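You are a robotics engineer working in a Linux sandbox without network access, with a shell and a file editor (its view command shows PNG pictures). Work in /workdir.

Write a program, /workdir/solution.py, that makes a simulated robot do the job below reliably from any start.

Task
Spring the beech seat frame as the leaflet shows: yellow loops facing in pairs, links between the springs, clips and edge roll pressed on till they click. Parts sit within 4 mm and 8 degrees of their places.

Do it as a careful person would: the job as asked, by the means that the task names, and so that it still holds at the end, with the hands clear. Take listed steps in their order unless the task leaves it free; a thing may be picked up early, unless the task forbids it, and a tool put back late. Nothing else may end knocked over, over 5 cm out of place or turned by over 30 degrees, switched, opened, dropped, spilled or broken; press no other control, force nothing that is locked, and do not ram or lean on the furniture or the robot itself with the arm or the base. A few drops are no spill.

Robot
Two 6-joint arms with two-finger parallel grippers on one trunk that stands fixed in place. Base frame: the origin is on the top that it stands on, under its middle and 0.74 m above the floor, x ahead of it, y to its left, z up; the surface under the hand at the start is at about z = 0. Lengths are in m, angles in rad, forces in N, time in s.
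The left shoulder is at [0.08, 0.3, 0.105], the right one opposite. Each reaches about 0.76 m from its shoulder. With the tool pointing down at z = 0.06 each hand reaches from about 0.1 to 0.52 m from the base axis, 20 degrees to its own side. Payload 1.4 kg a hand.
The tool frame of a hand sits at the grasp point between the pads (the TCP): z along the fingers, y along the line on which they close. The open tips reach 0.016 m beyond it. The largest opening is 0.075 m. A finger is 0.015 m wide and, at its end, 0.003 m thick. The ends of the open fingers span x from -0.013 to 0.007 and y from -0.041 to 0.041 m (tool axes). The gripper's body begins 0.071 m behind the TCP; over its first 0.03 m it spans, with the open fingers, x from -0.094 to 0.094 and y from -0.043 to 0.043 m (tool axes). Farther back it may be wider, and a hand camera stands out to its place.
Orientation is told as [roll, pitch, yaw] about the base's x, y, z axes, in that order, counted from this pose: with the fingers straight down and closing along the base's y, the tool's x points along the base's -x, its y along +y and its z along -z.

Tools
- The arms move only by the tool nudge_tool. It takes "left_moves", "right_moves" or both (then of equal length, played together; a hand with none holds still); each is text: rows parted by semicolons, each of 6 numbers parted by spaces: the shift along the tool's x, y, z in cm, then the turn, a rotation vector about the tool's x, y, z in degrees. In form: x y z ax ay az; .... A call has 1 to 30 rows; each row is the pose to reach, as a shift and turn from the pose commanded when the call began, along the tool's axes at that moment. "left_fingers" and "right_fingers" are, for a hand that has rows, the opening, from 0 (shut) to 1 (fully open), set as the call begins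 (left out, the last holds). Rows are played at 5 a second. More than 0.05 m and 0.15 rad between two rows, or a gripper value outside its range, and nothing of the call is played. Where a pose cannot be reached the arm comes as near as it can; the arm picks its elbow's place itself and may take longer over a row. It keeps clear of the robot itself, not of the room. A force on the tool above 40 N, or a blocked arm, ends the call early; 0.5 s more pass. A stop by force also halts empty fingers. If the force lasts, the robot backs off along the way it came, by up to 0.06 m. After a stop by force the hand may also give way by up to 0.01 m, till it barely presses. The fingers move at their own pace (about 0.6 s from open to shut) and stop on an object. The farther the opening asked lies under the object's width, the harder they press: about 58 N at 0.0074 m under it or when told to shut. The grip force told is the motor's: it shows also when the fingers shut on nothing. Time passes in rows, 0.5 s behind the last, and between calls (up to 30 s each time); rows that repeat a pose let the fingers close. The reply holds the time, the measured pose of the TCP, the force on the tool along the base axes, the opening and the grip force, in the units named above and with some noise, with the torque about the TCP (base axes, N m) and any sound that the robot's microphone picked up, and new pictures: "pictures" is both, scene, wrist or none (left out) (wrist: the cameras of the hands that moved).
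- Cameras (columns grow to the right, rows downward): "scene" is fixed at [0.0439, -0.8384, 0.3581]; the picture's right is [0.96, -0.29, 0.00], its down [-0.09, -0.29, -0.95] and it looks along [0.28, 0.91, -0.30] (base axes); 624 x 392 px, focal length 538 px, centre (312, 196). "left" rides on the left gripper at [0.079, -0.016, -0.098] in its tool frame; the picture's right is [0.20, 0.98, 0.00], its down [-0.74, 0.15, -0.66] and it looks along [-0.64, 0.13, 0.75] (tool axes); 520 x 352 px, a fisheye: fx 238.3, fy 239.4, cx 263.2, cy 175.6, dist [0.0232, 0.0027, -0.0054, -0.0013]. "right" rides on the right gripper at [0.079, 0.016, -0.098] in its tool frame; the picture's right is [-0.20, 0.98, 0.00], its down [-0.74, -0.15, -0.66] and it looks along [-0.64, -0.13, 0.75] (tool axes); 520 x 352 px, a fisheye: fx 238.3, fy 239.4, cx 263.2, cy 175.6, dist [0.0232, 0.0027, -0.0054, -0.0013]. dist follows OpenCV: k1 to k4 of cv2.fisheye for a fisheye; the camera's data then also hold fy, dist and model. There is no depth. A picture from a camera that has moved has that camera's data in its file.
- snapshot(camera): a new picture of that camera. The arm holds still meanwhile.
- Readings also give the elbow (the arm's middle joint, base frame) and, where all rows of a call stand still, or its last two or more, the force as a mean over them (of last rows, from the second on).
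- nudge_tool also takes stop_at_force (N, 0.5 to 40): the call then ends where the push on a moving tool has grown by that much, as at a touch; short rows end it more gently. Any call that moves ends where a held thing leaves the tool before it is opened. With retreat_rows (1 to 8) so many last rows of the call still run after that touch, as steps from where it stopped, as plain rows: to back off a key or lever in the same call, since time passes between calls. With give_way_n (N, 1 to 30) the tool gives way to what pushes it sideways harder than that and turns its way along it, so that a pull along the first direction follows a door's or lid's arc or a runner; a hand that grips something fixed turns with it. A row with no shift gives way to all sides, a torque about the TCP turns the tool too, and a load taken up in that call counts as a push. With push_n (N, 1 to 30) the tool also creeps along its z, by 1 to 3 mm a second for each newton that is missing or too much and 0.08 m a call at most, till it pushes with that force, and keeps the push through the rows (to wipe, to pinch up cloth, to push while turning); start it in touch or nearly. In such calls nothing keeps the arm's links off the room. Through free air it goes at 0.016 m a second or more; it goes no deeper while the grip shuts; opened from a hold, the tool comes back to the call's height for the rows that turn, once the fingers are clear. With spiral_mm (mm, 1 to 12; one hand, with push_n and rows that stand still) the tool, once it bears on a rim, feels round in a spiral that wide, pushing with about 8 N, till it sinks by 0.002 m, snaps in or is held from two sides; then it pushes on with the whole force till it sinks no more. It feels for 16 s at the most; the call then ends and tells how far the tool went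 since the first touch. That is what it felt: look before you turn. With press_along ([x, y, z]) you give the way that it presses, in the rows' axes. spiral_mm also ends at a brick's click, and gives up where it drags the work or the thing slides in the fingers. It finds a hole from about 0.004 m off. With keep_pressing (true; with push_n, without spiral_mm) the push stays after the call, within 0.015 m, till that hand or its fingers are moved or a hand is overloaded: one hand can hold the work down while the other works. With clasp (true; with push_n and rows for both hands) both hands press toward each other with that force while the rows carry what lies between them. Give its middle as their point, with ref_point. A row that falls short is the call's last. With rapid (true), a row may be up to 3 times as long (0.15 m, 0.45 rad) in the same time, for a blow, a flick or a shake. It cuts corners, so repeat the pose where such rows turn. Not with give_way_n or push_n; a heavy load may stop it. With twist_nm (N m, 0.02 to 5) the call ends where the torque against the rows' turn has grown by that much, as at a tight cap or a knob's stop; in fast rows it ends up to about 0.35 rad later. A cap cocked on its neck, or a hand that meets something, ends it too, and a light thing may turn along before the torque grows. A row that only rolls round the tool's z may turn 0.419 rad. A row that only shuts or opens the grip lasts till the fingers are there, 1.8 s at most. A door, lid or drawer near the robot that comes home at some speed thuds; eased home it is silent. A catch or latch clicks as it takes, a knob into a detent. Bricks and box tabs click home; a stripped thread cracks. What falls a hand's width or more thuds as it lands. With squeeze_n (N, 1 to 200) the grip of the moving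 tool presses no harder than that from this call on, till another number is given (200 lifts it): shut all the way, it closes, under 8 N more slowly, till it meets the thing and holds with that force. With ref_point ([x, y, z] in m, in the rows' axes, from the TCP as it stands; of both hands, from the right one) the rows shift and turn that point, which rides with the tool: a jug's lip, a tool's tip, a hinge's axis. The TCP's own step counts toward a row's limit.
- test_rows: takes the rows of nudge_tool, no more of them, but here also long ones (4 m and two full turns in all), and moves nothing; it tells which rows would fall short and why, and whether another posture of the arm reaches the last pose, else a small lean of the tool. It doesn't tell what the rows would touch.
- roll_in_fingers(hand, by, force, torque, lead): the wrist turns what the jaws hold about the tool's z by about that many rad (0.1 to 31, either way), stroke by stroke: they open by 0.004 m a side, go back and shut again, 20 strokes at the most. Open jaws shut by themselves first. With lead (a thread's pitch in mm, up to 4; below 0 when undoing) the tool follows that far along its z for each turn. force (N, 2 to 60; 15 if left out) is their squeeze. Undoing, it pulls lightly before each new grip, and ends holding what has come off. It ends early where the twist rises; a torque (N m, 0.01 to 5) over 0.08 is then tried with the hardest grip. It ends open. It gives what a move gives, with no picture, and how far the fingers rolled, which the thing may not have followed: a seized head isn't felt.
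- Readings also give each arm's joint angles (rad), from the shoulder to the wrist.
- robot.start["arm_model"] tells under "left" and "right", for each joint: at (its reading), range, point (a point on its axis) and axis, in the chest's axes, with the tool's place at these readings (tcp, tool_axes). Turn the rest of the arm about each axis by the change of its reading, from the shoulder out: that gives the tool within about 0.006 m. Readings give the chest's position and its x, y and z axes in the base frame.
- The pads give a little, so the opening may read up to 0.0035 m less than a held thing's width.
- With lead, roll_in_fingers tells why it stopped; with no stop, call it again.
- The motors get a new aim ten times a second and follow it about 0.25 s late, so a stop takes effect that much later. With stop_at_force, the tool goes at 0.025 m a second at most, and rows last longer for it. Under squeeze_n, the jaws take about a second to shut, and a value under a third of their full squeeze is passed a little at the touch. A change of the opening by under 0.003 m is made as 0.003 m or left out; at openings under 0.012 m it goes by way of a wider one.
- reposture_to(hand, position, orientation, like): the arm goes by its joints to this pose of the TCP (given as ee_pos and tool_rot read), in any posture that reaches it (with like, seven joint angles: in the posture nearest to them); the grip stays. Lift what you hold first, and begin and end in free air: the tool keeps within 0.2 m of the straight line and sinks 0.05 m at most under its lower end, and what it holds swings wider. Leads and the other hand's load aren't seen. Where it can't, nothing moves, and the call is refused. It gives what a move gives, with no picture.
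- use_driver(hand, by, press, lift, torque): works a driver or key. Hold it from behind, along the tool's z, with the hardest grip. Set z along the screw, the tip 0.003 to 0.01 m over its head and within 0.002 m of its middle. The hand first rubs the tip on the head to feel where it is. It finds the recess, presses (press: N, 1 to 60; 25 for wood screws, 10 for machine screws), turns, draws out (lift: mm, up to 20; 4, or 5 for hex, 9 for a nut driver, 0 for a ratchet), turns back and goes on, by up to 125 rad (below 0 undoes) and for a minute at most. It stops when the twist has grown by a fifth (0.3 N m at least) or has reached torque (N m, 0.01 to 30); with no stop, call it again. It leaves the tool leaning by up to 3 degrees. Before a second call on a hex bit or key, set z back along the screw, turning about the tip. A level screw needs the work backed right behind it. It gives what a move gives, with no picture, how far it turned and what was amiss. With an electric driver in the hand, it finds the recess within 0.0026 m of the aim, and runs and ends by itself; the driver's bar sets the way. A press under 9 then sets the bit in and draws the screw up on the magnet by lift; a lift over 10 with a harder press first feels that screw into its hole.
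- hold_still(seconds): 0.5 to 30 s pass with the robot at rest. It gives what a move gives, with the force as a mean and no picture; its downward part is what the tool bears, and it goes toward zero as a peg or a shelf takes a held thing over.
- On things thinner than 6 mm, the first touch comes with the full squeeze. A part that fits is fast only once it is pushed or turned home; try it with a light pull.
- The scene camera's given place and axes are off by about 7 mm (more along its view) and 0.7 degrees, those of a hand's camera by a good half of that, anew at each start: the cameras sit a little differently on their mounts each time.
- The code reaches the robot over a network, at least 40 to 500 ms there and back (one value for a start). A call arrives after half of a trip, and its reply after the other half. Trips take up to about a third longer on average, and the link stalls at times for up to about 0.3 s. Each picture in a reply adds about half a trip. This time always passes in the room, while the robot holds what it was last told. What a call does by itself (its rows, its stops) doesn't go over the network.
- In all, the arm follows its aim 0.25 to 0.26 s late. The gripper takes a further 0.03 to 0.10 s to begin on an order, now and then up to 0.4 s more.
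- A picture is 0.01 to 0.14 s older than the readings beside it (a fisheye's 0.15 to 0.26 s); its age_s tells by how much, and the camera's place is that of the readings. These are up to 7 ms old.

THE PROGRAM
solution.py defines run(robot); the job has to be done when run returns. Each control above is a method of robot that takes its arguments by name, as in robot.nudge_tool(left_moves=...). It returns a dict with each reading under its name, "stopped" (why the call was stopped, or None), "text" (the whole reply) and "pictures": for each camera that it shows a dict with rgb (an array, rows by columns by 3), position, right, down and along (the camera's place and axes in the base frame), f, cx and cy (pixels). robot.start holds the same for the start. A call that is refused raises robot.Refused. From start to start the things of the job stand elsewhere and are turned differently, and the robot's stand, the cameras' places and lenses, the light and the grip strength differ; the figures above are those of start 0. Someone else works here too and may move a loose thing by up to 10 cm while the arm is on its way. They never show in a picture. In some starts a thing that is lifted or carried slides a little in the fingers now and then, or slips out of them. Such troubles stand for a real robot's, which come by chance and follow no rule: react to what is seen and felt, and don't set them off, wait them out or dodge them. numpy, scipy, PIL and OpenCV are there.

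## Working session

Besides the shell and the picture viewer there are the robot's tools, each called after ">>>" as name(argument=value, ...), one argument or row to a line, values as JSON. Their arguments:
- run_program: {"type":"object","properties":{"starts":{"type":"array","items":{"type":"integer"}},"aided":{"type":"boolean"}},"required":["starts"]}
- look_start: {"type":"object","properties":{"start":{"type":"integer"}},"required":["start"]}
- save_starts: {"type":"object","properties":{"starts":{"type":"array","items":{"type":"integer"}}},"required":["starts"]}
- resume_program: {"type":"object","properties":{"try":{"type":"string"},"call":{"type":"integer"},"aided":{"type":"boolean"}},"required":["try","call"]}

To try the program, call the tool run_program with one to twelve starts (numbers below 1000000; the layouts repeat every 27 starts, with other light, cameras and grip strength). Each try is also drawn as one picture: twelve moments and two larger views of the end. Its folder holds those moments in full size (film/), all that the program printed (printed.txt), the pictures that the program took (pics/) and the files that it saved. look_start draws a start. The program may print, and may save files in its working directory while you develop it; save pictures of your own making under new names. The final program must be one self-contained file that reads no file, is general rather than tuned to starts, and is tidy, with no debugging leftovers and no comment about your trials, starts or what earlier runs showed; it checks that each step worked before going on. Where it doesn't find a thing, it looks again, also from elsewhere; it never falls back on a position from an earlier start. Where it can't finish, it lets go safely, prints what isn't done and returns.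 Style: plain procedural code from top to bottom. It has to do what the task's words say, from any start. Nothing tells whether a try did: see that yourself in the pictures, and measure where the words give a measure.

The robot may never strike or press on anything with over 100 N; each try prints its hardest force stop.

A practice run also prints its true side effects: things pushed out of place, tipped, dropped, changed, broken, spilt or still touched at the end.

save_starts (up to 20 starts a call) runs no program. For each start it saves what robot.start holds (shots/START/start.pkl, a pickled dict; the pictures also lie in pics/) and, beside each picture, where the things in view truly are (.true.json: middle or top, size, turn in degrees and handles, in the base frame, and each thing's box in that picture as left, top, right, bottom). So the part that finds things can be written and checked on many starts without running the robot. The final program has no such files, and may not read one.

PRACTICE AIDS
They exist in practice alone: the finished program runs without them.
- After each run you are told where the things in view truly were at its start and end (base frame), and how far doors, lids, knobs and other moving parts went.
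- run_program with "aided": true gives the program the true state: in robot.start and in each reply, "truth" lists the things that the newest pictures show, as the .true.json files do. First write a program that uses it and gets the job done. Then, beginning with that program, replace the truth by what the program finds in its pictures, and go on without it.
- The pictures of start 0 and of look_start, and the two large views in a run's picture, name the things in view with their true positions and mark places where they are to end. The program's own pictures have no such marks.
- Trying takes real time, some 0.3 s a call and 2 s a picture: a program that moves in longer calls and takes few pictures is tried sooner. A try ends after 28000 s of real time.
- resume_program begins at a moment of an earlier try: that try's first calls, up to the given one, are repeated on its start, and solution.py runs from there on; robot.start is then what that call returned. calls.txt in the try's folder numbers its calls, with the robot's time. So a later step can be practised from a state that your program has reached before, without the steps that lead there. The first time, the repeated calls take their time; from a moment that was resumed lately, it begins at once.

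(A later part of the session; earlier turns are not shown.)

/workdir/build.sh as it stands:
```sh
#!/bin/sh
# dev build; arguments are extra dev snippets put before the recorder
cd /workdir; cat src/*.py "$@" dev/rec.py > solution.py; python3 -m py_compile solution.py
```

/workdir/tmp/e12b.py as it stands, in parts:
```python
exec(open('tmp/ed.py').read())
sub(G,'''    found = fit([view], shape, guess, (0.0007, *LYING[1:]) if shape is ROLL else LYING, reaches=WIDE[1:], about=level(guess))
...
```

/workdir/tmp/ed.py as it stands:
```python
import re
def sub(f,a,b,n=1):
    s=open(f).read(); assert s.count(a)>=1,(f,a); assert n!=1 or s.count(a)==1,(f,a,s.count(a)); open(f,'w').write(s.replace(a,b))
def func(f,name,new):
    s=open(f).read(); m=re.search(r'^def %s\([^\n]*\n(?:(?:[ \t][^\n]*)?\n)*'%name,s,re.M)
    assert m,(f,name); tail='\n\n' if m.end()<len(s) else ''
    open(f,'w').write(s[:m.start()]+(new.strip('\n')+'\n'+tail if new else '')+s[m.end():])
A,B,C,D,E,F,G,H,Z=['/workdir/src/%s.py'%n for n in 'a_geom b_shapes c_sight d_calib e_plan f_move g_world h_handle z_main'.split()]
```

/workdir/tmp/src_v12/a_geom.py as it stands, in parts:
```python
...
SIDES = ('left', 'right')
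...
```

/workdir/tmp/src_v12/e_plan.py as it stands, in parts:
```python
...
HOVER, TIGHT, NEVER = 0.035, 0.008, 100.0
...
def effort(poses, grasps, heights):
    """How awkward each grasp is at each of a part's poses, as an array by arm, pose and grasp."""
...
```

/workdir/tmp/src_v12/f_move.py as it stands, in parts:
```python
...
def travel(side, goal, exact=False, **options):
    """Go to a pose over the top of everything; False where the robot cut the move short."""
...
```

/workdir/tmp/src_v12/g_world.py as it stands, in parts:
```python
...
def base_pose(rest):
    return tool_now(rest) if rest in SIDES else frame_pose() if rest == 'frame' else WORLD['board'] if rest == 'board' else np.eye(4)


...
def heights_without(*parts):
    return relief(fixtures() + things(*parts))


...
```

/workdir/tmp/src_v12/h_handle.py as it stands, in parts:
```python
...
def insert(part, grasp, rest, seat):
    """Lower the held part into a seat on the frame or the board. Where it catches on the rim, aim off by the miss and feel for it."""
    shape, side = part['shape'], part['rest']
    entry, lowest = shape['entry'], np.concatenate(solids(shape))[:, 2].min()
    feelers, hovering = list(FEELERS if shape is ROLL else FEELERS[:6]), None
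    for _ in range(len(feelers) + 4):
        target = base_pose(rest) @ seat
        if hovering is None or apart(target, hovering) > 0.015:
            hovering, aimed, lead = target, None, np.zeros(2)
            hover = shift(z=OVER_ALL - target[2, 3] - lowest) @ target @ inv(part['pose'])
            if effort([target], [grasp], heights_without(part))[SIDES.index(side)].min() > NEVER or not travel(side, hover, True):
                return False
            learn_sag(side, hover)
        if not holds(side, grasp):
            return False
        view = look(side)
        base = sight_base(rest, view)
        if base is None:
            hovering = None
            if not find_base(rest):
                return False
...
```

```bash
cd /workdir && cat > tmp/e1.py <<'EOF'
exec(open('tmp/ed.py').read())
sub(H,"""    for _ in range(len(feelers) + 4):
        target = base_pose(rest) @ seat""","""    for attempt in range(len(feelers) + 4):
        target = base_pose(rest) @ seat""")
sub(H,"""            if effort([target], [grasp], heights_without(part))[SIDES.index(side)].min() > NEVER or not travel(side, hover, True):
                return False
""","""            if attempt and effort([target], [grasp], heights_without(part))[SIDES.index(side)].min() > NEVER:
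                return False
            if not travel(side, hover, True):
                return False
""")
EOF
python3 tmp/e1.py; sed -n '1,12p;112,140p' dev/fake.py | cut -c1-220
```

```text
# offline stand-in: python3 dev/fake.py LAYOUT [events]; events like move:frame:12 (at pick n), drop:3, slip:5
import os,sys,pickle,runpy,time,numpy as np,cv2
from scipy.spatial.transform import Rotation as Ro
lay=int(sys.argv[1]); EV=[e.split(':') for e in sys.argv[2:]]
d='/tmp/fake/%d'%lay; os.makedirs(d,exist_ok=True); os.chdir(d)
g=runpy.run_path('/workdir/solution.py')['run'].__globals__; globals().update({k:v for k,v in g.items() if not k.startswith('_') and k!='run'})
L=pickle.load(open('/workdir/dev/layouts.pkl','rb'))[lay]; rng=np.random.default_rng(lay)
B=L['clips'][0]@shift(0.028,-0.069,-0.02)
W=dict(frame=L['frame'],board=B,table=np.eye(4))
P=[dict(shape=S,pose=X,on='table') for S,l in((SPRING,L['springs']),(LINK,L['links']),(ROLL,L['roll'])) for X in l]+[dict(shape=CLIP,pose=x,on='board') for x in SLOTS]
COL=dict(wood=(215,180,135),white=(200,205,205),red=(190,60,45),blue=(90,125,165),dark=(45,45,45),hole=(40,30,20))
def at(p): return W[p['on']]@p['pose']
            for e in EV:
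                if e[0]=='pop' and int(e[1])<=s.picks and not held:
                    EV.remove(e); p=[p for p in P if p.get('home')][int(e[2])]; p.update(home=False,pose=shift(z=.002)@p['pose']); heard='pop'; print('event',e)
                if e[0]=='move' and int(e[2])<=s.picks and not held and W[h][2,3]>0.1:
                    EV.remove(e); print('event',e); D=flat(*np.array(e[3:6],float))
                    if e[1] in W: W[e[1]]=shift(*D[:3,3])@W[e[1]]@turn(2,yaw_of(D))
                    else:
                        p=[p for p in P if p['shape']['name'].endswith(e[1]) and p['on']=='table'][-1]; p['pose']=shift(*D[:3,3])@p['pose']@turn(2,yaw_of(D))
        return s.reply(heard,stopped)
t=time.time(); r=R(); g['run'](r)
ok=sum(p['on']=='frame' and (p.get('home') or not p['shape']['clicks']) for p in P)
print('layout',lay,'in place',ok,'of 17; picks',r.picks,'calls',r.n,'pics',r.pics,'sim %.0f s, cpu %.0f s'%(r.t,time.time()-t))
```

```bash
cd /workdir && cat > dev/baretest.py <<'EOF'


_sb, _N = shows_bare, [0]
def shows_bare(*a):
    _N[0] += 1
    return _sb(*a) and _N[0] not in (1, 4)
EOF
./build.sh dev/baretest.py && (OMP_NUM_THREADS=1 python3 dev/fake.py 13 move:roll:12:0:0.05:0 & OMP_NUM_THREADS=1 python3 dev/fake.py 7 move:link:2:0.03:-0.06:0.5; wait) && for l in 13 7; do grep -E "NOT BARE|=====|SEARCH|found|FAILED|LOST" /tmp/fake/$l/log.txt | grep -A8 "NOT BARE" | sed -E 's/ +/ /g' | cut -c1-110; done; ./build.sh
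```

```text
event ['move', 'link', '2', '0.03', '-0.06', '0.5']
layout 7 in place 17 of 17; picks 21 calls 417 pics 101 sim 992 s, cpu 67 s
event ['move', 'roll', '12', '0', '0.05', '0']
layout 13 in place 17 of 17; picks 22 calls 465 pics 114 sim 1114 s, cpu 87 s
[82] NOT BARE
[86] SEARCH spring [0.4249 0.5083] False
[92] found spring [0.426 0.508 0.016] 0.68
[100] PLACING FAILED
[105] ===== spring left cost 3.6 True width 0.0285 lean -0 at [0. 0.02] [0.27 0.668 0.01 ] [0.093 0. ] 
[121] ===== spring left cost 0.7 True width 0.0285 lean 5 at [-0. 0.] [0.426 0.508 0.016] [-0.031 0. ] 
[143] ===== clip right cost 2.9 False width 0.016 lean 10 at [-0. 0.] [ 0.287 -0.293 -0.123] [-0.093 0.1103] 
[155] ===== clip left cost 0.2 True width 0.016 lean 10 at [-0. 0.] [0.294 0.045 0.05 ] [-0.093 0.1103] 
[172] ===== clip right cost 3.7 False width 0.016 lean 10 at [-0. 0.] [ 0.354 -0.208 -0.123] [0.093 0.1103] 
[77] NOT BARE
[85] SEARCH link [ 0.4212 -0.2238] False
[87] found link [ 0.454 -0.282 -0.329] 0.87
[91] PLACING FAILED
[97] ===== spring left cost 0.1 True width 0.0285 lean -5 at [-0. 0.] [0.114 0.606 1.165] [0.093 0. ] 
[111] ===== spring left cost 0.4 True width 0.0285 lean 15 at [-0. 0.] [0.433 0.591 0.022] [-0.031 0. ] 
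[133] ===== clip left cost 1.8 True width 0.032 lean 25 at [0. 0.] [ 0.288 -0.18 0.447] [0.093 0.1103] 
[150] ===== clip right cost 1.3 True width 0.032 lean 20 at [-0. -0.] [ 0.236 -0.204 0.447] [ 0.093 -0.1103] 
[168] ===== clip left cost 1.0 True width 0.032 lean 15 at [0. 0.] [ 0.218 -0.163 0.449] [-0.093 -0.1103] 
--
[351] NOT BARE
[356] PLACING FAILED
[361] ===== link right cost 2.7 False width 0.018 lean -0 at [ 0. -0.] [ 0.27 -0.664 0.212] [0. 0.0245] 
[374] ===== link left cost 0.2 True width 0.018 lean 10 at [-0. 0.] [ 0.366 -0.053 -1.138] [0. 0.0245] 
[397] ===== edge roll left cost 0.0 True width 0.025 lean -0 at [-0. 0.] [ 0.333 0.056 -0.088] [ 0. -0.146] 
```

```bash
cd /workdir && ls && wc -l src/*.py solution.py && cat final.sh build.sh
```

```text
__pycache__
build.sh
dev
final.sh
pics
runs
shots
solution.py
src
start0
tmp
   124 src/a_geom.py
   149 src/b_shapes.py
   243 src/c_sight.py
    78 src/d_calib.py
   100 src/e_plan.py
   197 src/f_move.py
   398 src/g_world.py
   176 src/h_handle.py
   227 src/z_main.py
  1737 solution.py
  3429 total
#!/bin/sh
# final build: no dev lines
cd /workdir; cat src/*.py | grep -v '# dev$' > ${1:-solution.py}; python3 -m py_compile ${1:-solution.py}
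#!/bin/sh
# dev build; arguments are extra dev snippets put before the recorder
cd /workdir; cat src/*.py "$@" dev/rec.py > solution.py; python3 -m py_compile solution.py
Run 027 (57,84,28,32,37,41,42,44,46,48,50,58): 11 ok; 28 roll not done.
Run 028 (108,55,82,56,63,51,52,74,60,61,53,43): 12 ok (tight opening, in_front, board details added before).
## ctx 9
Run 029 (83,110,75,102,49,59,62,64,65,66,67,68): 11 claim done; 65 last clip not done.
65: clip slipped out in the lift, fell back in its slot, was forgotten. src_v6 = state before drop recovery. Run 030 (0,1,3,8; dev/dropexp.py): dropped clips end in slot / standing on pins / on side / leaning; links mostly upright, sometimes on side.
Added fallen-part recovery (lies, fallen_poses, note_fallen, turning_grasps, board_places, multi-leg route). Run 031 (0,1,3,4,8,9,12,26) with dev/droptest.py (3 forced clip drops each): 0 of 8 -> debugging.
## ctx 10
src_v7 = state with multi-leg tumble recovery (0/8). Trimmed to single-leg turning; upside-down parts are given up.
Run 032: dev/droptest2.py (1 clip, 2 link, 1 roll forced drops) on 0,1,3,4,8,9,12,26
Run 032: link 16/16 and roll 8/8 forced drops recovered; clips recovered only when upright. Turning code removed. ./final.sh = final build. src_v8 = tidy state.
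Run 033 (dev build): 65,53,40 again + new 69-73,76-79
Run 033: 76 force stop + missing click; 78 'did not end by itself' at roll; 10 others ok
78: OOM kill in the sandbox (12 procs x ~330 MB) while dumping calls.pkl -> keep memory low
```

```bash
cd /workdir && ./build.sh && cp -r src tmp/src_v13
```

```text
(no output)
```

>>> run_program(
  starts=[191,192,193,194,195,196,197,198,199,200,201,202],
)

```text
start 191: the program ran to its end; ended at 1013 s after 402 calls; force stops 0; side effects: none; picture: runs/050_start191/film.png
truly, at the start (base frame, m): beech seat frame middle [0.357, 0.053, 0.022], turned -91.0 degrees; zigzag spring middle [0.216, 0.365, 0.01], turned -7.0 degrees; zigzag spring middle [0.303, 0.374, 0.01], turned 2.0 degrees; zigzag spring middle [0.393, 0.375, 0.01], turned -9.0 degrees; zigzag spring middle [0.484, 0.408, 0.01], turned 2.0 degrees; spring link middle [0.399, -0.253, 0.01], turned -60.0 degrees; spring link middle [0.345, -0.4, 0.01], turned 41.0 degrees; spring link middle [0.478, -0.305, 0.01], turned 117.0 degrees; spring link middle [0.542, -0.28, 0.01], turned -53.0 degrees; spring clip middle [0.19, -0.272, 0.019], turned -89.0 degrees; spring clip middle [0.191, -0.318, 0.019], turned -89.0 degrees; spring clip middle [0.192, -0.364, 0.019], turned -89.0 degrees; spring clip middle [0.193, -0.41, 0.019], turned -89.0 degrees; spring clip middle [0.246, -0.271, 0.019], turned -89.0 degrees; spring clip middle [0.247, -0.317, 0.019], turned -89.0 degrees; spring clip middle [0.248, -0.363, 0.019], turned -89.0 degrees
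truly, at the end (base frame, m): beech seat frame middle [0.357, 0.053, 0.022], turned -91.0 degrees; zigzag spring middle [0.368, 0.082, 0.038], turned 88.0 degrees; zigzag spring middle [0.368, 0.022, 0.038], turned -91.0 degrees; zigzag spring middle [0.368, 0.145, 0.038], turned -91.0 degrees; zigzag spring middle [0.367, -0.04, 0.038], turned 89.0 degrees; spring link middle [0.344, 0.053, 0.048], turned 89.0 degrees; spring link middle [0.368, 0.114, 0.048], turned 89.0 degrees; spring link middle [0.367, -0.008, 0.048], turned -91.0 degrees; spring link middle [0.392, 0.053, 0.048], turned 89.0 degrees; spring clip middle [0.478, 0.082, 0.031], turned 89.0 degrees; spring clip middle [0.258, 0.147, 0.031], turned 89.0 degrees; spring clip middle [0.476, -0.042, 0.031], turned -91.0 degrees; spring clip middle [0.478, 0.144, 0.031], turned -91.0 degrees; spring clip middle [0.256, 0.023, 0.031], turned -91.0 degrees; spring clip middle [0.257, 0.085, 0.031], turned -90.0 degrees; edge roll middle [0.222, 0.054, 0.045], turned 89.0 degrees

start 192: the program ran to its end; ended at 966 s after 390 calls; force stops 0; side effects: none; picture: runs/050_start192/film.png
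truly, at the start (base frame, m): beech seat frame middle [0.345, 0.027, 0.022], turned -91.0 degrees; zigzag spring middle [0.153, 0.339, 0.01], turned 0.0 degrees; zigzag spring middle [0.299, 0.374, 0.01], turned 12.0 degrees; zigzag spring middle [0.397, 0.348, 0.01], turned -5.0 degrees; zigzag spring middle [0.498, 0.416, 0.01], turned 8.0 degrees; spring link middle [0.367, -0.301, 0.01], turned 156.0 degrees; spring link middle [0.555, -0.373, 0.01], turned -88.0 degrees; spring link middle [0.596, -0.237, 0.01], turned -85.0 degrees; spring link middle [0.493, -0.283, 0.01], turned -68.0 degrees; spring clip middle [0.208, -0.269, 0.019], turned -111.0 degrees; spring clip middle [0.192, -0.312, 0.019], turned -111.0 degrees; spring clip middle [0.176, -0.355, 0.019], turned -111.0 degrees; spring clip middle [0.159, -0.398, 0.019], turned -111.0 degrees; spring clip middle [0.261, -0.289, 0.019], turned -111.0 degrees; spring clip middle [0.244, -0.332, 0.019], turned -111.0 degrees; spring clip middle [0.228, -0.375, 0.019], turned -111.0 degrees
truly, at the end (base frame, m): beech seat frame middle [0.344, 0.027, 0.022], turned -91.0 degrees; zigzag spring middle [0.352, -0.065, 0.038], turned 90.0 degrees; zigzag spring middle [0.353, 0.056, 0.038], turned 90.0 degrees; zigzag spring middle [0.355, 0.119, 0.038], turned -91.0 degrees; zigzag spring middle [0.354, -0.005, 0.038], turned -90.0 degrees; spring link middle [0.355, 0.087, 0.048], turned -91.0 degrees; spring link middle [0.329, 0.026, 0.048], turned 89.0 degrees; spring link middle [0.379, 0.026, 0.048], turned -90.0 degrees; spring link middle [0.355, -0.036, 0.048], turned 89.0 degrees; spring clip middle [0.466, 0.119, 0.031], turned -90.0 degrees; spring clip middle [0.464, -0.067, 0.031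], turned 90.0 degrees; spring clip middle [0.244, -0.003, 0.031], turned 90.0 degrees; spring clip middle [0.245, 0.059, 0.031], turned 90.0 degrees; spring clip middle [0.465, 0.057, 0.031], turned -90.0 degrees; spring clip middle [0.464, -0.005, 0.031], turned -91.0 degrees; spring clip middle [0.243, -0.065, 0.031], turned -91.0 degrees

start 193: the program ran to its end; ended at 1214 s after 476 calls; force stops 0; side effects: none; picture: runs/050_start193/film.png
truly, at the start (base frame, m): beech seat frame middle [0.393, 0.124, 0.022], turned -3.0 degrees; zigzag spring middle [0.252, 0.439, 0.01], turned -7.0 degrees; zigzag spring middle [0.339, 0.417, 0.01], turned -4.0 degrees; zigzag spring middle [0.421, 0.419, 0.01], turned -2.0 degrees; zigzag spring middle [0.588, 0.502, 0.01], turned 13.0 degrees; spring link middle [0.416, -0.241, 0.01], turned -54.0 degrees; spring link middle [0.399, -0.354, 0.01], turned -122.0 degrees; spring link middle [0.618, -0.207, 0.01], turned 148.0 degrees; spring link middle [0.547, -0.286, 0.01], turned -77.0 degrees; spring clip middle [0.21, -0.288, 0.019], turned -71.0 degrees; spring clip middle [0.225, -0.332, 0.019], turned -71.0 degrees; spring clip middle [0.24, -0.375, 0.019], turned -71.0 degrees; spring clip middle [0.248, -0.226, 0.019], turned -71.0 degrees; spring clip middle [0.263, -0.27, 0.019], turned -71.0 degrees; spring clip middle [0.278, -0.313, 0.019], turned -71.0 degrees; spring clip middle [0.293, -0.357, 0.019], turned -71.0 degrees
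truly, at the end (base frame, m): beech seat frame middle [0.393, 0.124, 0.022], turned -3.0 degrees; zigzag spring middle [0.365, 0.136, 0.038], turned 176.0 degrees; zigzag spring middle [0.301, 0.139, 0.038], turned -3.0 degrees; zigzag spring middle [0.423, 0.134, 0.038], turned -3.0 degrees; zigzag spring middle [0.486, 0.13, 0.038], turned 177.0 degrees; spring link middle [0.397, 0.16, 0.048], turned -3.0 degrees; spring link middle [0.333, 0.137, 0.048], turned -2.0 degrees; spring link middle [0.392, 0.111, 0.048], turned 177.0 degrees; spring link middle [0.454, 0.132, 0.048], turned 176.0 degrees; spring clip middle [0.368, 0.246, 0.031], turned -3.0 degrees; spring clip middle [0.43, 0.243, 0.031], turned -3.0 degrees; spring clip middle [0.481, 0.02, 0.031], turned -3.0 degrees; spring clip middle [0.295, 0.029, 0.031], turned -3.0 degrees; spring clip middle [0.492, 0.24, 0.031], turned -3.0 degrees; spring clip middle [0.306, 0.249, 0.031], turned -3.0 degrees; spring clip middle [0.419, 0.023, 0.031], turned -3.0 degrees

start 194: the program ran to its end; ended at 1122 s after 394 calls; force stops 0; side effects: none; picture: runs/050_start194/film.png
truly, at the start (base frame, m): beech seat frame middle [0.396, 0.119, 0.022], turned -95.0 degrees; zigzag spring middle [0.163, 0.387, 0.01], turned 178.0 degrees; zigzag spring middle [0.325, 0.493, 0.01], turned -17.0 degrees; zigzag spring middle [0.419, 0.465, 0.01], turned 0.0 degrees; zigzag spring middle [0.519, 0.465, 0.01], turned 10.0 degrees; spring link middle [0.45, -0.188, 0.01], turned -77.0 degrees; spring link middle [0.437, -0.274, 0.01], turned -94.0 degrees; spring link middle [0.507, -0.198, 0.01], turned -78.0 degrees; spring link middle [0.578, -0.213, 0.01], turned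 3.0 degrees; spring clip middle [0.307, -0.161, 0.019], turned -128.0 degrees; spring clip middle [0.279, -0.197, 0.019], turned -128.0 degrees; spring clip middle [0.25, -0.233, 0.019], turned -128.0 degrees; spring clip middle [0.222, -0.269, 0.019], turned -128.0 degrees; spring clip middle [0.351, -0.196, 0.019], turned -128.0 degrees; spring clip middle [0.323, -0.232, 0.019], turned -128.0 degrees; spring clip middle [0.294, -0.268, 0.019], turned -128.0 degrees
truly, at the end (base frame, m): beech seat frame middle [0.396, 0.118, 0.022], turned -95.0 degrees; zigzag spring middle [0.398, 0.024, 0.038], turned 85.0 degrees; zigzag spring middle [0.405, 0.086, 0.038], turned -95.0 degrees; zigzag spring middle [0.412, 0.211, 0.038], turned -94.0 degrees; zigzag spring middle [0.409, 0.147, 0.038], turned 85.0 degrees; spring link middle [0.402, 0.054, 0.048], turned 85.0 degrees; spring link middle [0.411, 0.179, 0.048], turned -93.0 degrees; spring link middle [0.383, 0.119, 0.048], turned -95.0 degrees; spring link middle [0.431, 0.114, 0.048], turned 85.0 degrees; spring clip middle [0.518, 0.14, 0.031], turned -95.0 degrees; spring clip middle [0.513, 0.078, 0.031], turned -95.0 degrees; spring clip middle [0.303, 0.219, 0.031], turned -94.0 degrees; spring clip middle [0.298, 0.157, 0.031], turned 86.0 degrees; spring clip middle [0.523, 0.202, 0.031], turned -95.0 degrees; spring clip middle [0.293, 0.096, 0.031], turned 86.0 degrees; spring clip middle [0.289, 0.034, 0.031], turned -95.0 degrees

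start 195: the program ran to its end; ended at 1010 s after 407 calls; force stops 0; side effects: none; picture: runs/050_start195/film.png
truly, at the start (base frame, m): beech seat frame middle [0.286, 0.267, 0.022], turned -88.0 degrees; zigzag spring middle [0.167, 0.593, 0.01], turned 12.0 degrees; zigzag spring middle [0.268, 0.588, 0.01], turned 7.0 degrees; zigzag spring middle [0.36, 0.574, 0.01], turned 3.0 degrees; zigzag spring middle [0.444, 0.567, 0.01], turned -1.0 degrees; spring link middle [0.346, -0.059, 0.01], turned -113.0 degrees; spring link middle [0.336, -0.204, 0.01], turned -102.0 degrees; spring link middle [0.563, -0.067, 0.01], turned 40.0 degrees; spring link middle [0.44, -0.122, 0.01], turned -133.0 degrees; spring clip middle [0.19, -0.049, 0.019], turned -113.0 degrees; spring clip middle [0.172, -0.091, 0.019], turned -113.0 degrees; spring clip middle [0.154, -0.133, 0.019], turned -113.0 degrees; spring clip middle [0.136, -0.176, 0.019], turned -113.0 degrees; spring clip middle [0.223, -0.113, 0.019], turned -113.0 degrees; spring clip middle [0.205, -0.156, 0.019], turned -113.0 degrees; spring clip middle [0.187, -0.198, 0.019], turned -113.0 degrees
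truly, at the end (base frame, m): beech seat frame middle [0.304, 0.263, 0.022], turned -86.0 degrees; zigzag spring middle [0.307, 0.358, 0.038], turned -85.0 degrees; zigzag spring middle [0.317, 0.233, 0.038], turned -85.0 degrees; zigzag spring middle [0.321, 0.173, 0.038], turned 94.0 degrees; zigzag spring middle [0.313, 0.295, 0.038], turned 95.0 degrees; spring link middle [0.309, 0.326, 0.048], turned -85.0 degrees; spring link middle [0.318, 0.202, 0.048], turned -86.0 degrees; spring link middle [0.29, 0.261, 0.048], turned -86.0 degrees; spring link middle [0.338, 0.266, 0.048], turned 95.0 degrees; spring clip middle [0.197, 0.348, 0.031], turned 95.0 degrees; spring clip middle [0.212, 0.163, 0.031], turned -85.0 degrees; spring clip middle [0.207, 0.224, 0.031], turned -85.0 degrees; spring clip middle [0.417, 0.365, 0.031], turned -85.0 degrees; spring clip middle [0.422, 0.303, 0.031], turned -85.0 degrees; spring clip middle [0.427, 0.242, 0.031], turned -85.0 degrees; spring clip middle [0.202, 0.286, 0.031], turned -85.0 degrees

start 196: the program ran to its end; ended at 1064 s after 407 calls; force stops 0; side effects: none; picture: runs/050_start196/film.png
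truly, at the start (base frame, m): beech seat frame middle [0.367, 0.252, 0.022], turned -93.0 degrees; zigzag spring middle [0.209, 0.589, 0.01], turned 5.0 degrees; zigzag spring middle [0.319, 0.564, 0.01], turned -20.0 degrees; zigzag spring middle [0.432, 0.594, 0.01], turned 2.0 degrees; zigzag spring middle [0.6, 0.654, 0.01], turned 14.0 degrees; spring link middle [0.359, -0.099, 0.01], turned -75.0 degrees; spring link middle [0.531, -0.188, 0.01], turned -94.0 degrees; spring link middle [0.563, -0.05, 0.01], turned 132.0 degrees; spring link middle [0.427, -0.223, 0.01], turned -48.0 degrees; spring clip middle [0.18, -0.079, 0.019], turned -64.0 degrees; spring clip middle [0.2, -0.121, 0.019], turned -64.0 degrees; spring clip middle [0.22, -0.162, 0.019], turned -64.0 degrees; spring clip middle [0.24, -0.203, 0.019], turned -64.0 degrees; spring clip middle [0.231, -0.055, 0.019], turned -64.0 degrees; spring clip middle [0.251, -0.096, 0.019], turned -64.0 degrees; spring clip middle [0.271, -0.138, 0.019], turned -64.0 degrees
truly, at the end (base frame, m): beech seat frame middle [0.367, 0.252, 0.022], turned -93.0 degrees; zigzag spring middle [0.382, 0.345, 0.038], turned -94.0 degrees; zigzag spring middle [0.375, 0.221, 0.038], turned -94.0 degrees; zigzag spring middle [0.379, 0.283, 0.038], turned 86.0 degrees; zigzag spring middle [0.371, 0.159, 0.038], turned 86.0 degrees; spring link middle [0.381, 0.314, 0.048], turned 87.0 degrees; spring link middle [0.373, 0.189, 0.048], turned -93.0 degrees; spring link middle [0.402, 0.249, 0.048], turned -93.0 degrees; spring link middle [0.353, 0.253, 0.048], turned 86.0 degrees; spring clip middle [0.489, 0.276, 0.031], turned 86.0 degrees; spring clip middle [0.493, 0.338, 0.031], turned 87.0 degrees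; spring clip middle [0.273, 0.351, 0.031], turned 86.0 degrees; spring clip middle [0.482, 0.152, 0.031], turned -94.0 degrees; spring clip middle [0.485, 0.214, 0.031], turned 86.0 degrees; spring clip middle [0.265, 0.228, 0.031], turned 87.0 degrees; spring clip middle [0.269, 0.289, 0.031], turned -94.0 degrees

start 197: the program ran to its end; ended at 1176 s after 393 calls; force stops 0; side effects: none; picture: runs/050_start197/film.png
truly, at the start (base frame, m): beech seat frame middle [0.308, 0.037, 0.022], turned -84.0 degrees; zigzag spring middle [0.238, 0.393, 0.01], turned 15.0 degrees; zigzag spring middle [0.344, 0.386, 0.01], turned 3.0 degrees; zigzag spring middle [0.419, 0.365, 0.01], turned 0.0 degrees; zigzag spring middle [0.523, 0.351, 0.01], turned -7.0 degrees; spring link middle [0.446, -0.305, 0.01], turned -97.0 degrees; spring link middle [0.375, -0.411, 0.01], turned 108.0 degrees; spring link middle [0.397, -0.289, 0.01], turned -112.0 degrees; spring link middle [0.519, -0.388, 0.01], turned -77.0 degrees; spring clip middle [0.213, -0.276, 0.019], turned -116.0 degrees; spring clip middle [0.193, -0.317, 0.019], turned -116.0 degrees; spring clip middle [0.172, -0.358, 0.019], turned -116.0 degrees; spring clip middle [0.152, -0.4, 0.019], turned -116.0 degrees; spring clip middle [0.263, -0.301, 0.019], turned -116.0 degrees; spring clip middle [0.243, -0.342, 0.019], turned -116.0 degrees; spring clip middle [0.223, -0.383, 0.019], turned -116.0 degrees
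truly, at the end (base frame, m): beech seat frame middle [0.308, 0.037, 0.022], turned -84.0 degrees; zigzag spring middle [0.316, 0.068, 0.038], turned 96.0 degrees; zigzag spring middle [0.322, 0.007, 0.038], turned -84.0 degrees; zigzag spring middle [0.309, 0.13, 0.038], turned -84.0 degrees; zigzag spring middle [0.328, -0.054, 0.038], turned 96.0 degrees; spring link middle [0.343, 0.04, 0.048], turned 96.0 degrees; spring link middle [0.327, -0.024, 0.048], turned -84.0 degrees; spring link middle [0.294, 0.035, 0.048], turned -84.0 degrees; spring link middle [0.312, 0.099, 0.048], turned 96.0 degrees; spring clip middle [0.431, 0.019, 0.031], turned -84.0 degrees; spring clip middle [0.218, -0.066, 0.031], turned -84.0 degrees; spring clip middle [0.198, 0.119, 0.031], turned 96.0 degrees; spring clip middle [0.437, -0.043, 0.031], turned -84.0 degrees; spring clip middle [0.205, 0.057, 0.031], turned -84.0 degrees; spring clip middle [0.418, 0.142, 0.031], turned -83.0 degrees; spring clip middle [0.211, -0.004, 0.031], turned -84.0 degrees

start 198: the program ran to its end; ended at 1074 s after 380 calls; force stops 0; side effects: none; picture: runs/050_start198/film.png
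truly, at the start (base frame, m): beech seat frame middle [0.39, -0.184, 0.022], turned 95.0 degrees; zigzag spring middle [0.141, 0.053, 0.01], turned 24.0 degrees; zigzag spring middle [0.269, 0.174, 0.01], turned 0.0 degrees; zigzag spring middle [0.337, 0.129, 0.01], turned 0.0 degrees; zigzag spring middle [0.449, 0.168, 0.01], turned 16.0 degrees; spring link middle [0.402, -0.487, 0.01], turned -118.0 degrees; spring link middle [0.4, -0.632, 0.01], turned -80.0 degrees; spring link middle [0.479, -0.486, 0.01], turned -85.0 degrees; spring link middle [0.553, -0.509, 0.01], turned -60.0 degrees; spring clip middle [0.279, -0.474, 0.019], turned -117.0 degrees; spring clip middle [0.258, -0.515, 0.019], turned -117.0 degrees; spring clip middle [0.237, -0.556, 0.019], turned -117.0 degrees; spring clip middle [0.216, -0.597, 0.019], turned -117.0 degrees; spring clip middle [0.329, -0.499, 0.019], turned -117.0 degrees; spring clip middle [0.308, -0.54, 0.019], turned -117.0 degrees; spring clip middle [0.287, -0.581, 0.019], turned -117.0 degrees
truly, at the end (base frame, m): beech seat frame middle [0.386, -0.184, 0.022], turned 94.0 degrees; zigzag spring middle [0.383, -0.278, 0.038], turned 94.0 degrees; zigzag spring middle [0.373, -0.156, 0.038], turned 94.0 degrees; zigzag spring middle [0.369, -0.094, 0.038], turned -86.0 degrees; spring link middle [0.381, -0.247, 0.048], turned -86.0 degrees; spring link middle [0.372, -0.125, 0.048], turned 94.0 degrees; spring clip middle [0.272, -0.285, 0.031], turned -86.0 degrees; spring clip middle [0.268, -0.224, 0.031], turned -86.0 degrees; spring clip middle [0.264, -0.162, 0.031], turned -86.0 degrees; spring clip middle [0.259, -0.1, 0.031], turned -86.0 degrees; spring clip middle [0.479, -0.085, 0.031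], turned -86.0 degrees; spring clip middle [0.492, -0.27, 0.031], turned -86.0 degrees; edge roll middle [0.521, -0.175, 0.045], turned -86.0 degrees; clip block middle [0.272, -0.548, 0.01], turned -117.0 degrees

start 199: the program ran to its end; ended at 1372 s after 452 calls; force stops 0; side effects: none; picture: runs/050_start199/film.png
truly, at the start (base frame, m): beech seat frame middle [0.384, 0.225, 0.022], turned -85.0 degrees; zigzag spring middle [0.146, 0.545, 0.01], turned 29.0 degrees; zigzag spring middle [0.301, 0.598, 0.01], turned -2.0 degrees; zigzag spring middle [0.395, 0.576, 0.01], turned 11.0 degrees; zigzag spring middle [0.545, 0.567, 0.01], turned 163.0 degrees; spring link middle [0.416, -0.053, 0.01], turned -107.0 degrees; spring link middle [0.444, -0.195, 0.01], turned -68.0 degrees; spring link middle [0.526, -0.047, 0.01], turned -112.0 degrees; spring link middle [0.606, -0.175, 0.01], turned -65.0 degrees; spring clip middle [0.258, -0.094, 0.019], turned -80.0 degrees; spring clip middle [0.266, -0.14, 0.019], turned -80.0 degrees; spring clip middle [0.274, -0.185, 0.019], turned -80.0 degrees; spring clip middle [0.281, -0.23, 0.019], turned -80.0 degrees; spring clip middle [0.313, -0.085, 0.019], turned -80.0 degrees; spring clip middle [0.321, -0.13, 0.019], turned -80.0 degrees; spring clip middle [0.329, -0.176, 0.019], turned -80.0 degrees
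truly, at the end (base frame, m): beech seat frame middle [0.384, 0.225, 0.022], turned -85.0 degrees; zigzag spring middle [0.385, 0.319, 0.038], turned -85.0 degrees; zigzag spring middle [0.396, 0.196, 0.038], turned -85.0 degrees; zigzag spring middle [0.391, 0.257, 0.038], turned 95.0 degrees; zigzag spring middle [0.402, 0.134, 0.038], turned 95.0 degrees; spring link middle [0.416, -0.053, 0.01], turned -107.0 degrees; spring link middle [0.444, -0.195, 0.01], turned -68.0 degrees; spring link middle [0.526, -0.047, 0.01], turned -112.0 degrees; spring link middle [0.606, -0.175, 0.01], turned -65.0 degrees; spring clip middle [0.228, 0.0, 0.02], turned 66.0 degrees; spring clip middle [0.282, 0.248, 0.031], turned 95.0 degrees; spring clip middle [0.507, 0.205, 0.031], turned -86.0 degrees; spring clip middle [0.287, 0.186, 0.031], turned -86.0 degrees; spring clip middle [0.501, 0.267, 0.031], turned -85.0 degrees; spring clip middle [0.276, 0.309, 0.031], turned 95.0 degrees; spring clip middle [0.512, 0.143, 0.031], turned -85.0 degrees
Not done: the clip at x = -0.093, y = 0.110 on the frame.
Not done: the link at x = -0.062, y = 0.000 on the frame.
Not done: the link at x = 0.062, y = 0.000 on the frame.
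Not done: the link at x = 0.000, y = -0.025 on the frame.
Not done: the link at x = 0.000, y = 0.025 on the frame.
Not done: the edge roll at x = 0.000, y = -0.146 on the frame.

start 200: the program ran to its end; ended at 1070 s after 376 calls; force stops 0; side effects: none; picture: runs/050_start200/film.png
truly, at the start (base frame, m): beech seat frame middle [0.32, 0.029, 0.022], turned 82.0 degrees; zigzag spring middle [0.259, 0.396, 0.01], turned -6.0 degrees; zigzag spring middle [0.332, 0.361, 0.01], turned 0.0 degrees; zigzag spring middle [0.405, 0.337, 0.01], turned 4.0 degrees; zigzag spring middle [0.5, 0.362, 0.01], turned 4.0 degrees; spring link middle [0.352, -0.304, 0.01], turned -113.0 degrees; spring link middle [0.559, -0.319, 0.01], turned -77.0 degrees; spring link middle [0.55, -0.175, 0.01], turned -99.0 degrees; spring link middle [0.468, -0.337, 0.01], turned -124.0 degrees; spring clip middle [0.205, -0.294, 0.019], turned -95.0 degrees; spring clip middle [0.201, -0.34, 0.019], turned -95.0 degrees; spring clip middle [0.198, -0.386, 0.019], turned -95.0 degrees; spring clip middle [0.194, -0.431, 0.019], turned -95.0 degrees; spring clip middle [0.261, -0.298, 0.019], turned -95.0 degrees; spring clip middle [0.257, -0.344, 0.019], turned -95.0 degrees; spring clip middle [0.254, -0.39, 0.019], turned -95.0 degrees
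truly, at the end (base frame, m): beech seat frame middle [0.32, 0.029, 0.022], turned 82.0 degrees; zigzag spring middle [0.314, 0.06, 0.038], turned 82.0 degrees; zigzag spring middle [0.324, 0.121, 0.038], turned -97.0 degrees; zigzag spring middle [0.299, -0.063, 0.038], turned 82.0 degrees; zigzag spring middle [0.305, -0.001, 0.038], turned -98.0 degrees; spring link middle [0.319, 0.092, 0.048], turned -98.0 degrees; spring link middle [0.334, 0.027, 0.048], turned -98.0 degrees; spring link middle [0.285, 0.034, 0.048], turned -98.0 degrees; spring link middle [0.302, -0.032, 0.048], turned -97.0 degrees; spring clip middle [0.213, 0.137, 0.031], turned -98.0 degrees; spring clip middle [0.205, 0.075, 0.031], turned 83.0 degrees; spring clip middle [0.432, 0.107, 0.031], turned 82.0 degrees; spring clip middle [0.415, -0.015, 0.031], turned -98.0 degrees; spring clip middle [0.189, -0.047, 0.031], turned -98.0 degrees; spring clip middle [0.197, 0.014, 0.031], turned 82.0 degrees; spring clip middle [0.424, 0.046, 0.031], turned -98.0 degrees

start 201: the program ran to its end; ended at 995 s after 369 calls; force stops 0; side effects: none; picture: runs/050_start201/film.png
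truly, at the start (base frame, m): beech seat frame middle [0.317, 0.186, 0.022], turned -80.0 degrees; zigzag spring middle [0.217, 0.534, 0.01], turned 11.0 degrees; zigzag spring middle [0.319, 0.554, 0.01], turned 9.0 degrees; zigzag spring middle [0.419, 0.509, 0.01], turned -1.0 degrees; zigzag spring middle [0.574, 0.513, 0.01], turned 37.0 degrees; spring link middle [0.533, -0.107, 0.01], turned -81.0 degrees; spring link middle [0.387, -0.237, 0.01], turned -117.0 degrees; spring link middle [0.397, -0.146, 0.01], turned -63.0 degrees; spring link middle [0.514, -0.229, 0.01], turned -118.0 degrees; spring clip middle [0.248, -0.104, 0.019], turned -118.0 degrees; spring clip middle [0.226, -0.145, 0.019], turned -118.0 degrees; spring clip middle [0.204, -0.185, 0.019], turned -118.0 degrees; spring clip middle [0.183, -0.226, 0.019], turned -118.0 degrees; spring clip middle [0.297, -0.13, 0.019], turned -118.0 degrees; spring clip middle [0.275, -0.171, 0.019], turned -118.0 degrees; spring clip middle [0.254, -0.212, 0.019], turned -118.0 degrees
truly, at the end (base frame, m): beech seat frame middle [0.317, 0.186, 0.022], turned -80.0 degrees; zigzag spring middle [0.31, 0.279, 0.038], turned -80.0 degrees; zigzag spring middle [0.333, 0.158, 0.038], turned -80.0 degrees; zigzag spring middle [0.322, 0.217, 0.038], turned 101.0 degrees; zigzag spring middle [0.343, 0.097, 0.038], turned 100.0 degrees; spring link middle [0.304, 0.182, 0.048], turned -80.0 degrees; spring link middle [0.339, 0.128, 0.048], turned -80.0 degrees; spring link middle [0.316, 0.248, 0.048], turned -78.0 degrees; spring link middle [0.351, 0.19, 0.048], turned -80.0 degrees; spring clip middle [0.202, 0.26, 0.031], turned -79.0 degrees; spring clip middle [0.44, 0.177, 0.031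], turned -79.0 degrees; spring clip middle [0.429, 0.238, 0.031], turned -80.0 degrees; spring clip middle [0.223, 0.138, 0.031], turned 100.0 degrees; spring clip middle [0.451, 0.116, 0.031], turned -80.0 degrees; spring clip middle [0.419, 0.299, 0.031], turned -79.0 degrees; spring clip middle [0.212, 0.199, 0.031], turned -80.0 degrees

start 202: the program ran to its end; ended at 1329 s after 476 calls; force stops 0; side effects: none; picture: runs/050_start202/film.png
truly, at the start (base frame, m): beech seat frame middle [0.39, 0.144, 0.022], turned -87.0 degrees; zigzag spring middle [0.243, 0.443, 0.01], turned -11.0 degrees; zigzag spring middle [0.347, 0.491, 0.01], turned 5.0 degrees; zigzag spring middle [0.425, 0.509, 0.01], turned 1.0 degrees; zigzag spring middle [0.51, 0.475, 0.01], turned -5.0 degrees; spring link middle [0.413, -0.193, 0.01], turned -86.0 degrees; spring link middle [0.551, -0.275, 0.01], turned -107.0 degrees; spring link middle [0.591, -0.144, 0.01], turned -117.0 degrees; spring link middle [0.459, -0.329, 0.01], turned 88.0 degrees; spring clip middle [0.3, -0.201, 0.019], turned -97.0 degrees; spring clip middle [0.294, -0.246, 0.019], turned -97.0 degrees; spring clip middle [0.289, -0.292, 0.019], turned -97.0 degrees; spring clip middle [0.283, -0.338, 0.019], turned -97.0 degrees; spring clip middle [0.356, -0.207, 0.019], turned -97.0 degrees; spring clip middle [0.35, -0.253, 0.019], turned -97.0 degrees; spring clip middle [0.345, -0.299, 0.019], turned -97.0 degrees
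truly, at the end (base frame, m): beech seat frame middle [0.39, 0.144, 0.022], turned -87.0 degrees; zigzag spring middle [0.395, 0.237, 0.038], turned -87.0 degrees; zigzag spring middle [0.402, 0.115, 0.038], turned -86.0 degrees; zigzag spring middle [0.398, 0.174, 0.038], turned 94.0 degrees; zigzag spring middle [0.406, 0.052, 0.038], turned 94.0 degrees; spring link middle [0.404, 0.083, 0.048], turned -86.0 degrees; spring link middle [0.396, 0.205, 0.048], turned 93.0 degrees; spring link middle [0.425, 0.146, 0.048], turned -86.0 degrees; spring link middle [0.375, 0.141, 0.048], turned -87.0 degrees; spring clip middle [0.508, 0.182, 0.031], turned -87.0 degrees; spring clip middle [0.292, 0.107, 0.031], turned -86.0 degrees; spring clip middle [0.516, 0.059, 0.031], turned -86.0 degrees; spring clip middle [0.504, 0.244, 0.031], turned -86.0 degrees; spring clip middle [0.284, 0.231, 0.031], turned -86.0 degrees; spring clip middle [0.288, 0.169, 0.031], turned 93.0 degrees; edge roll middle [0.255, 0.136, 0.045], turned -86.0 degrees
```

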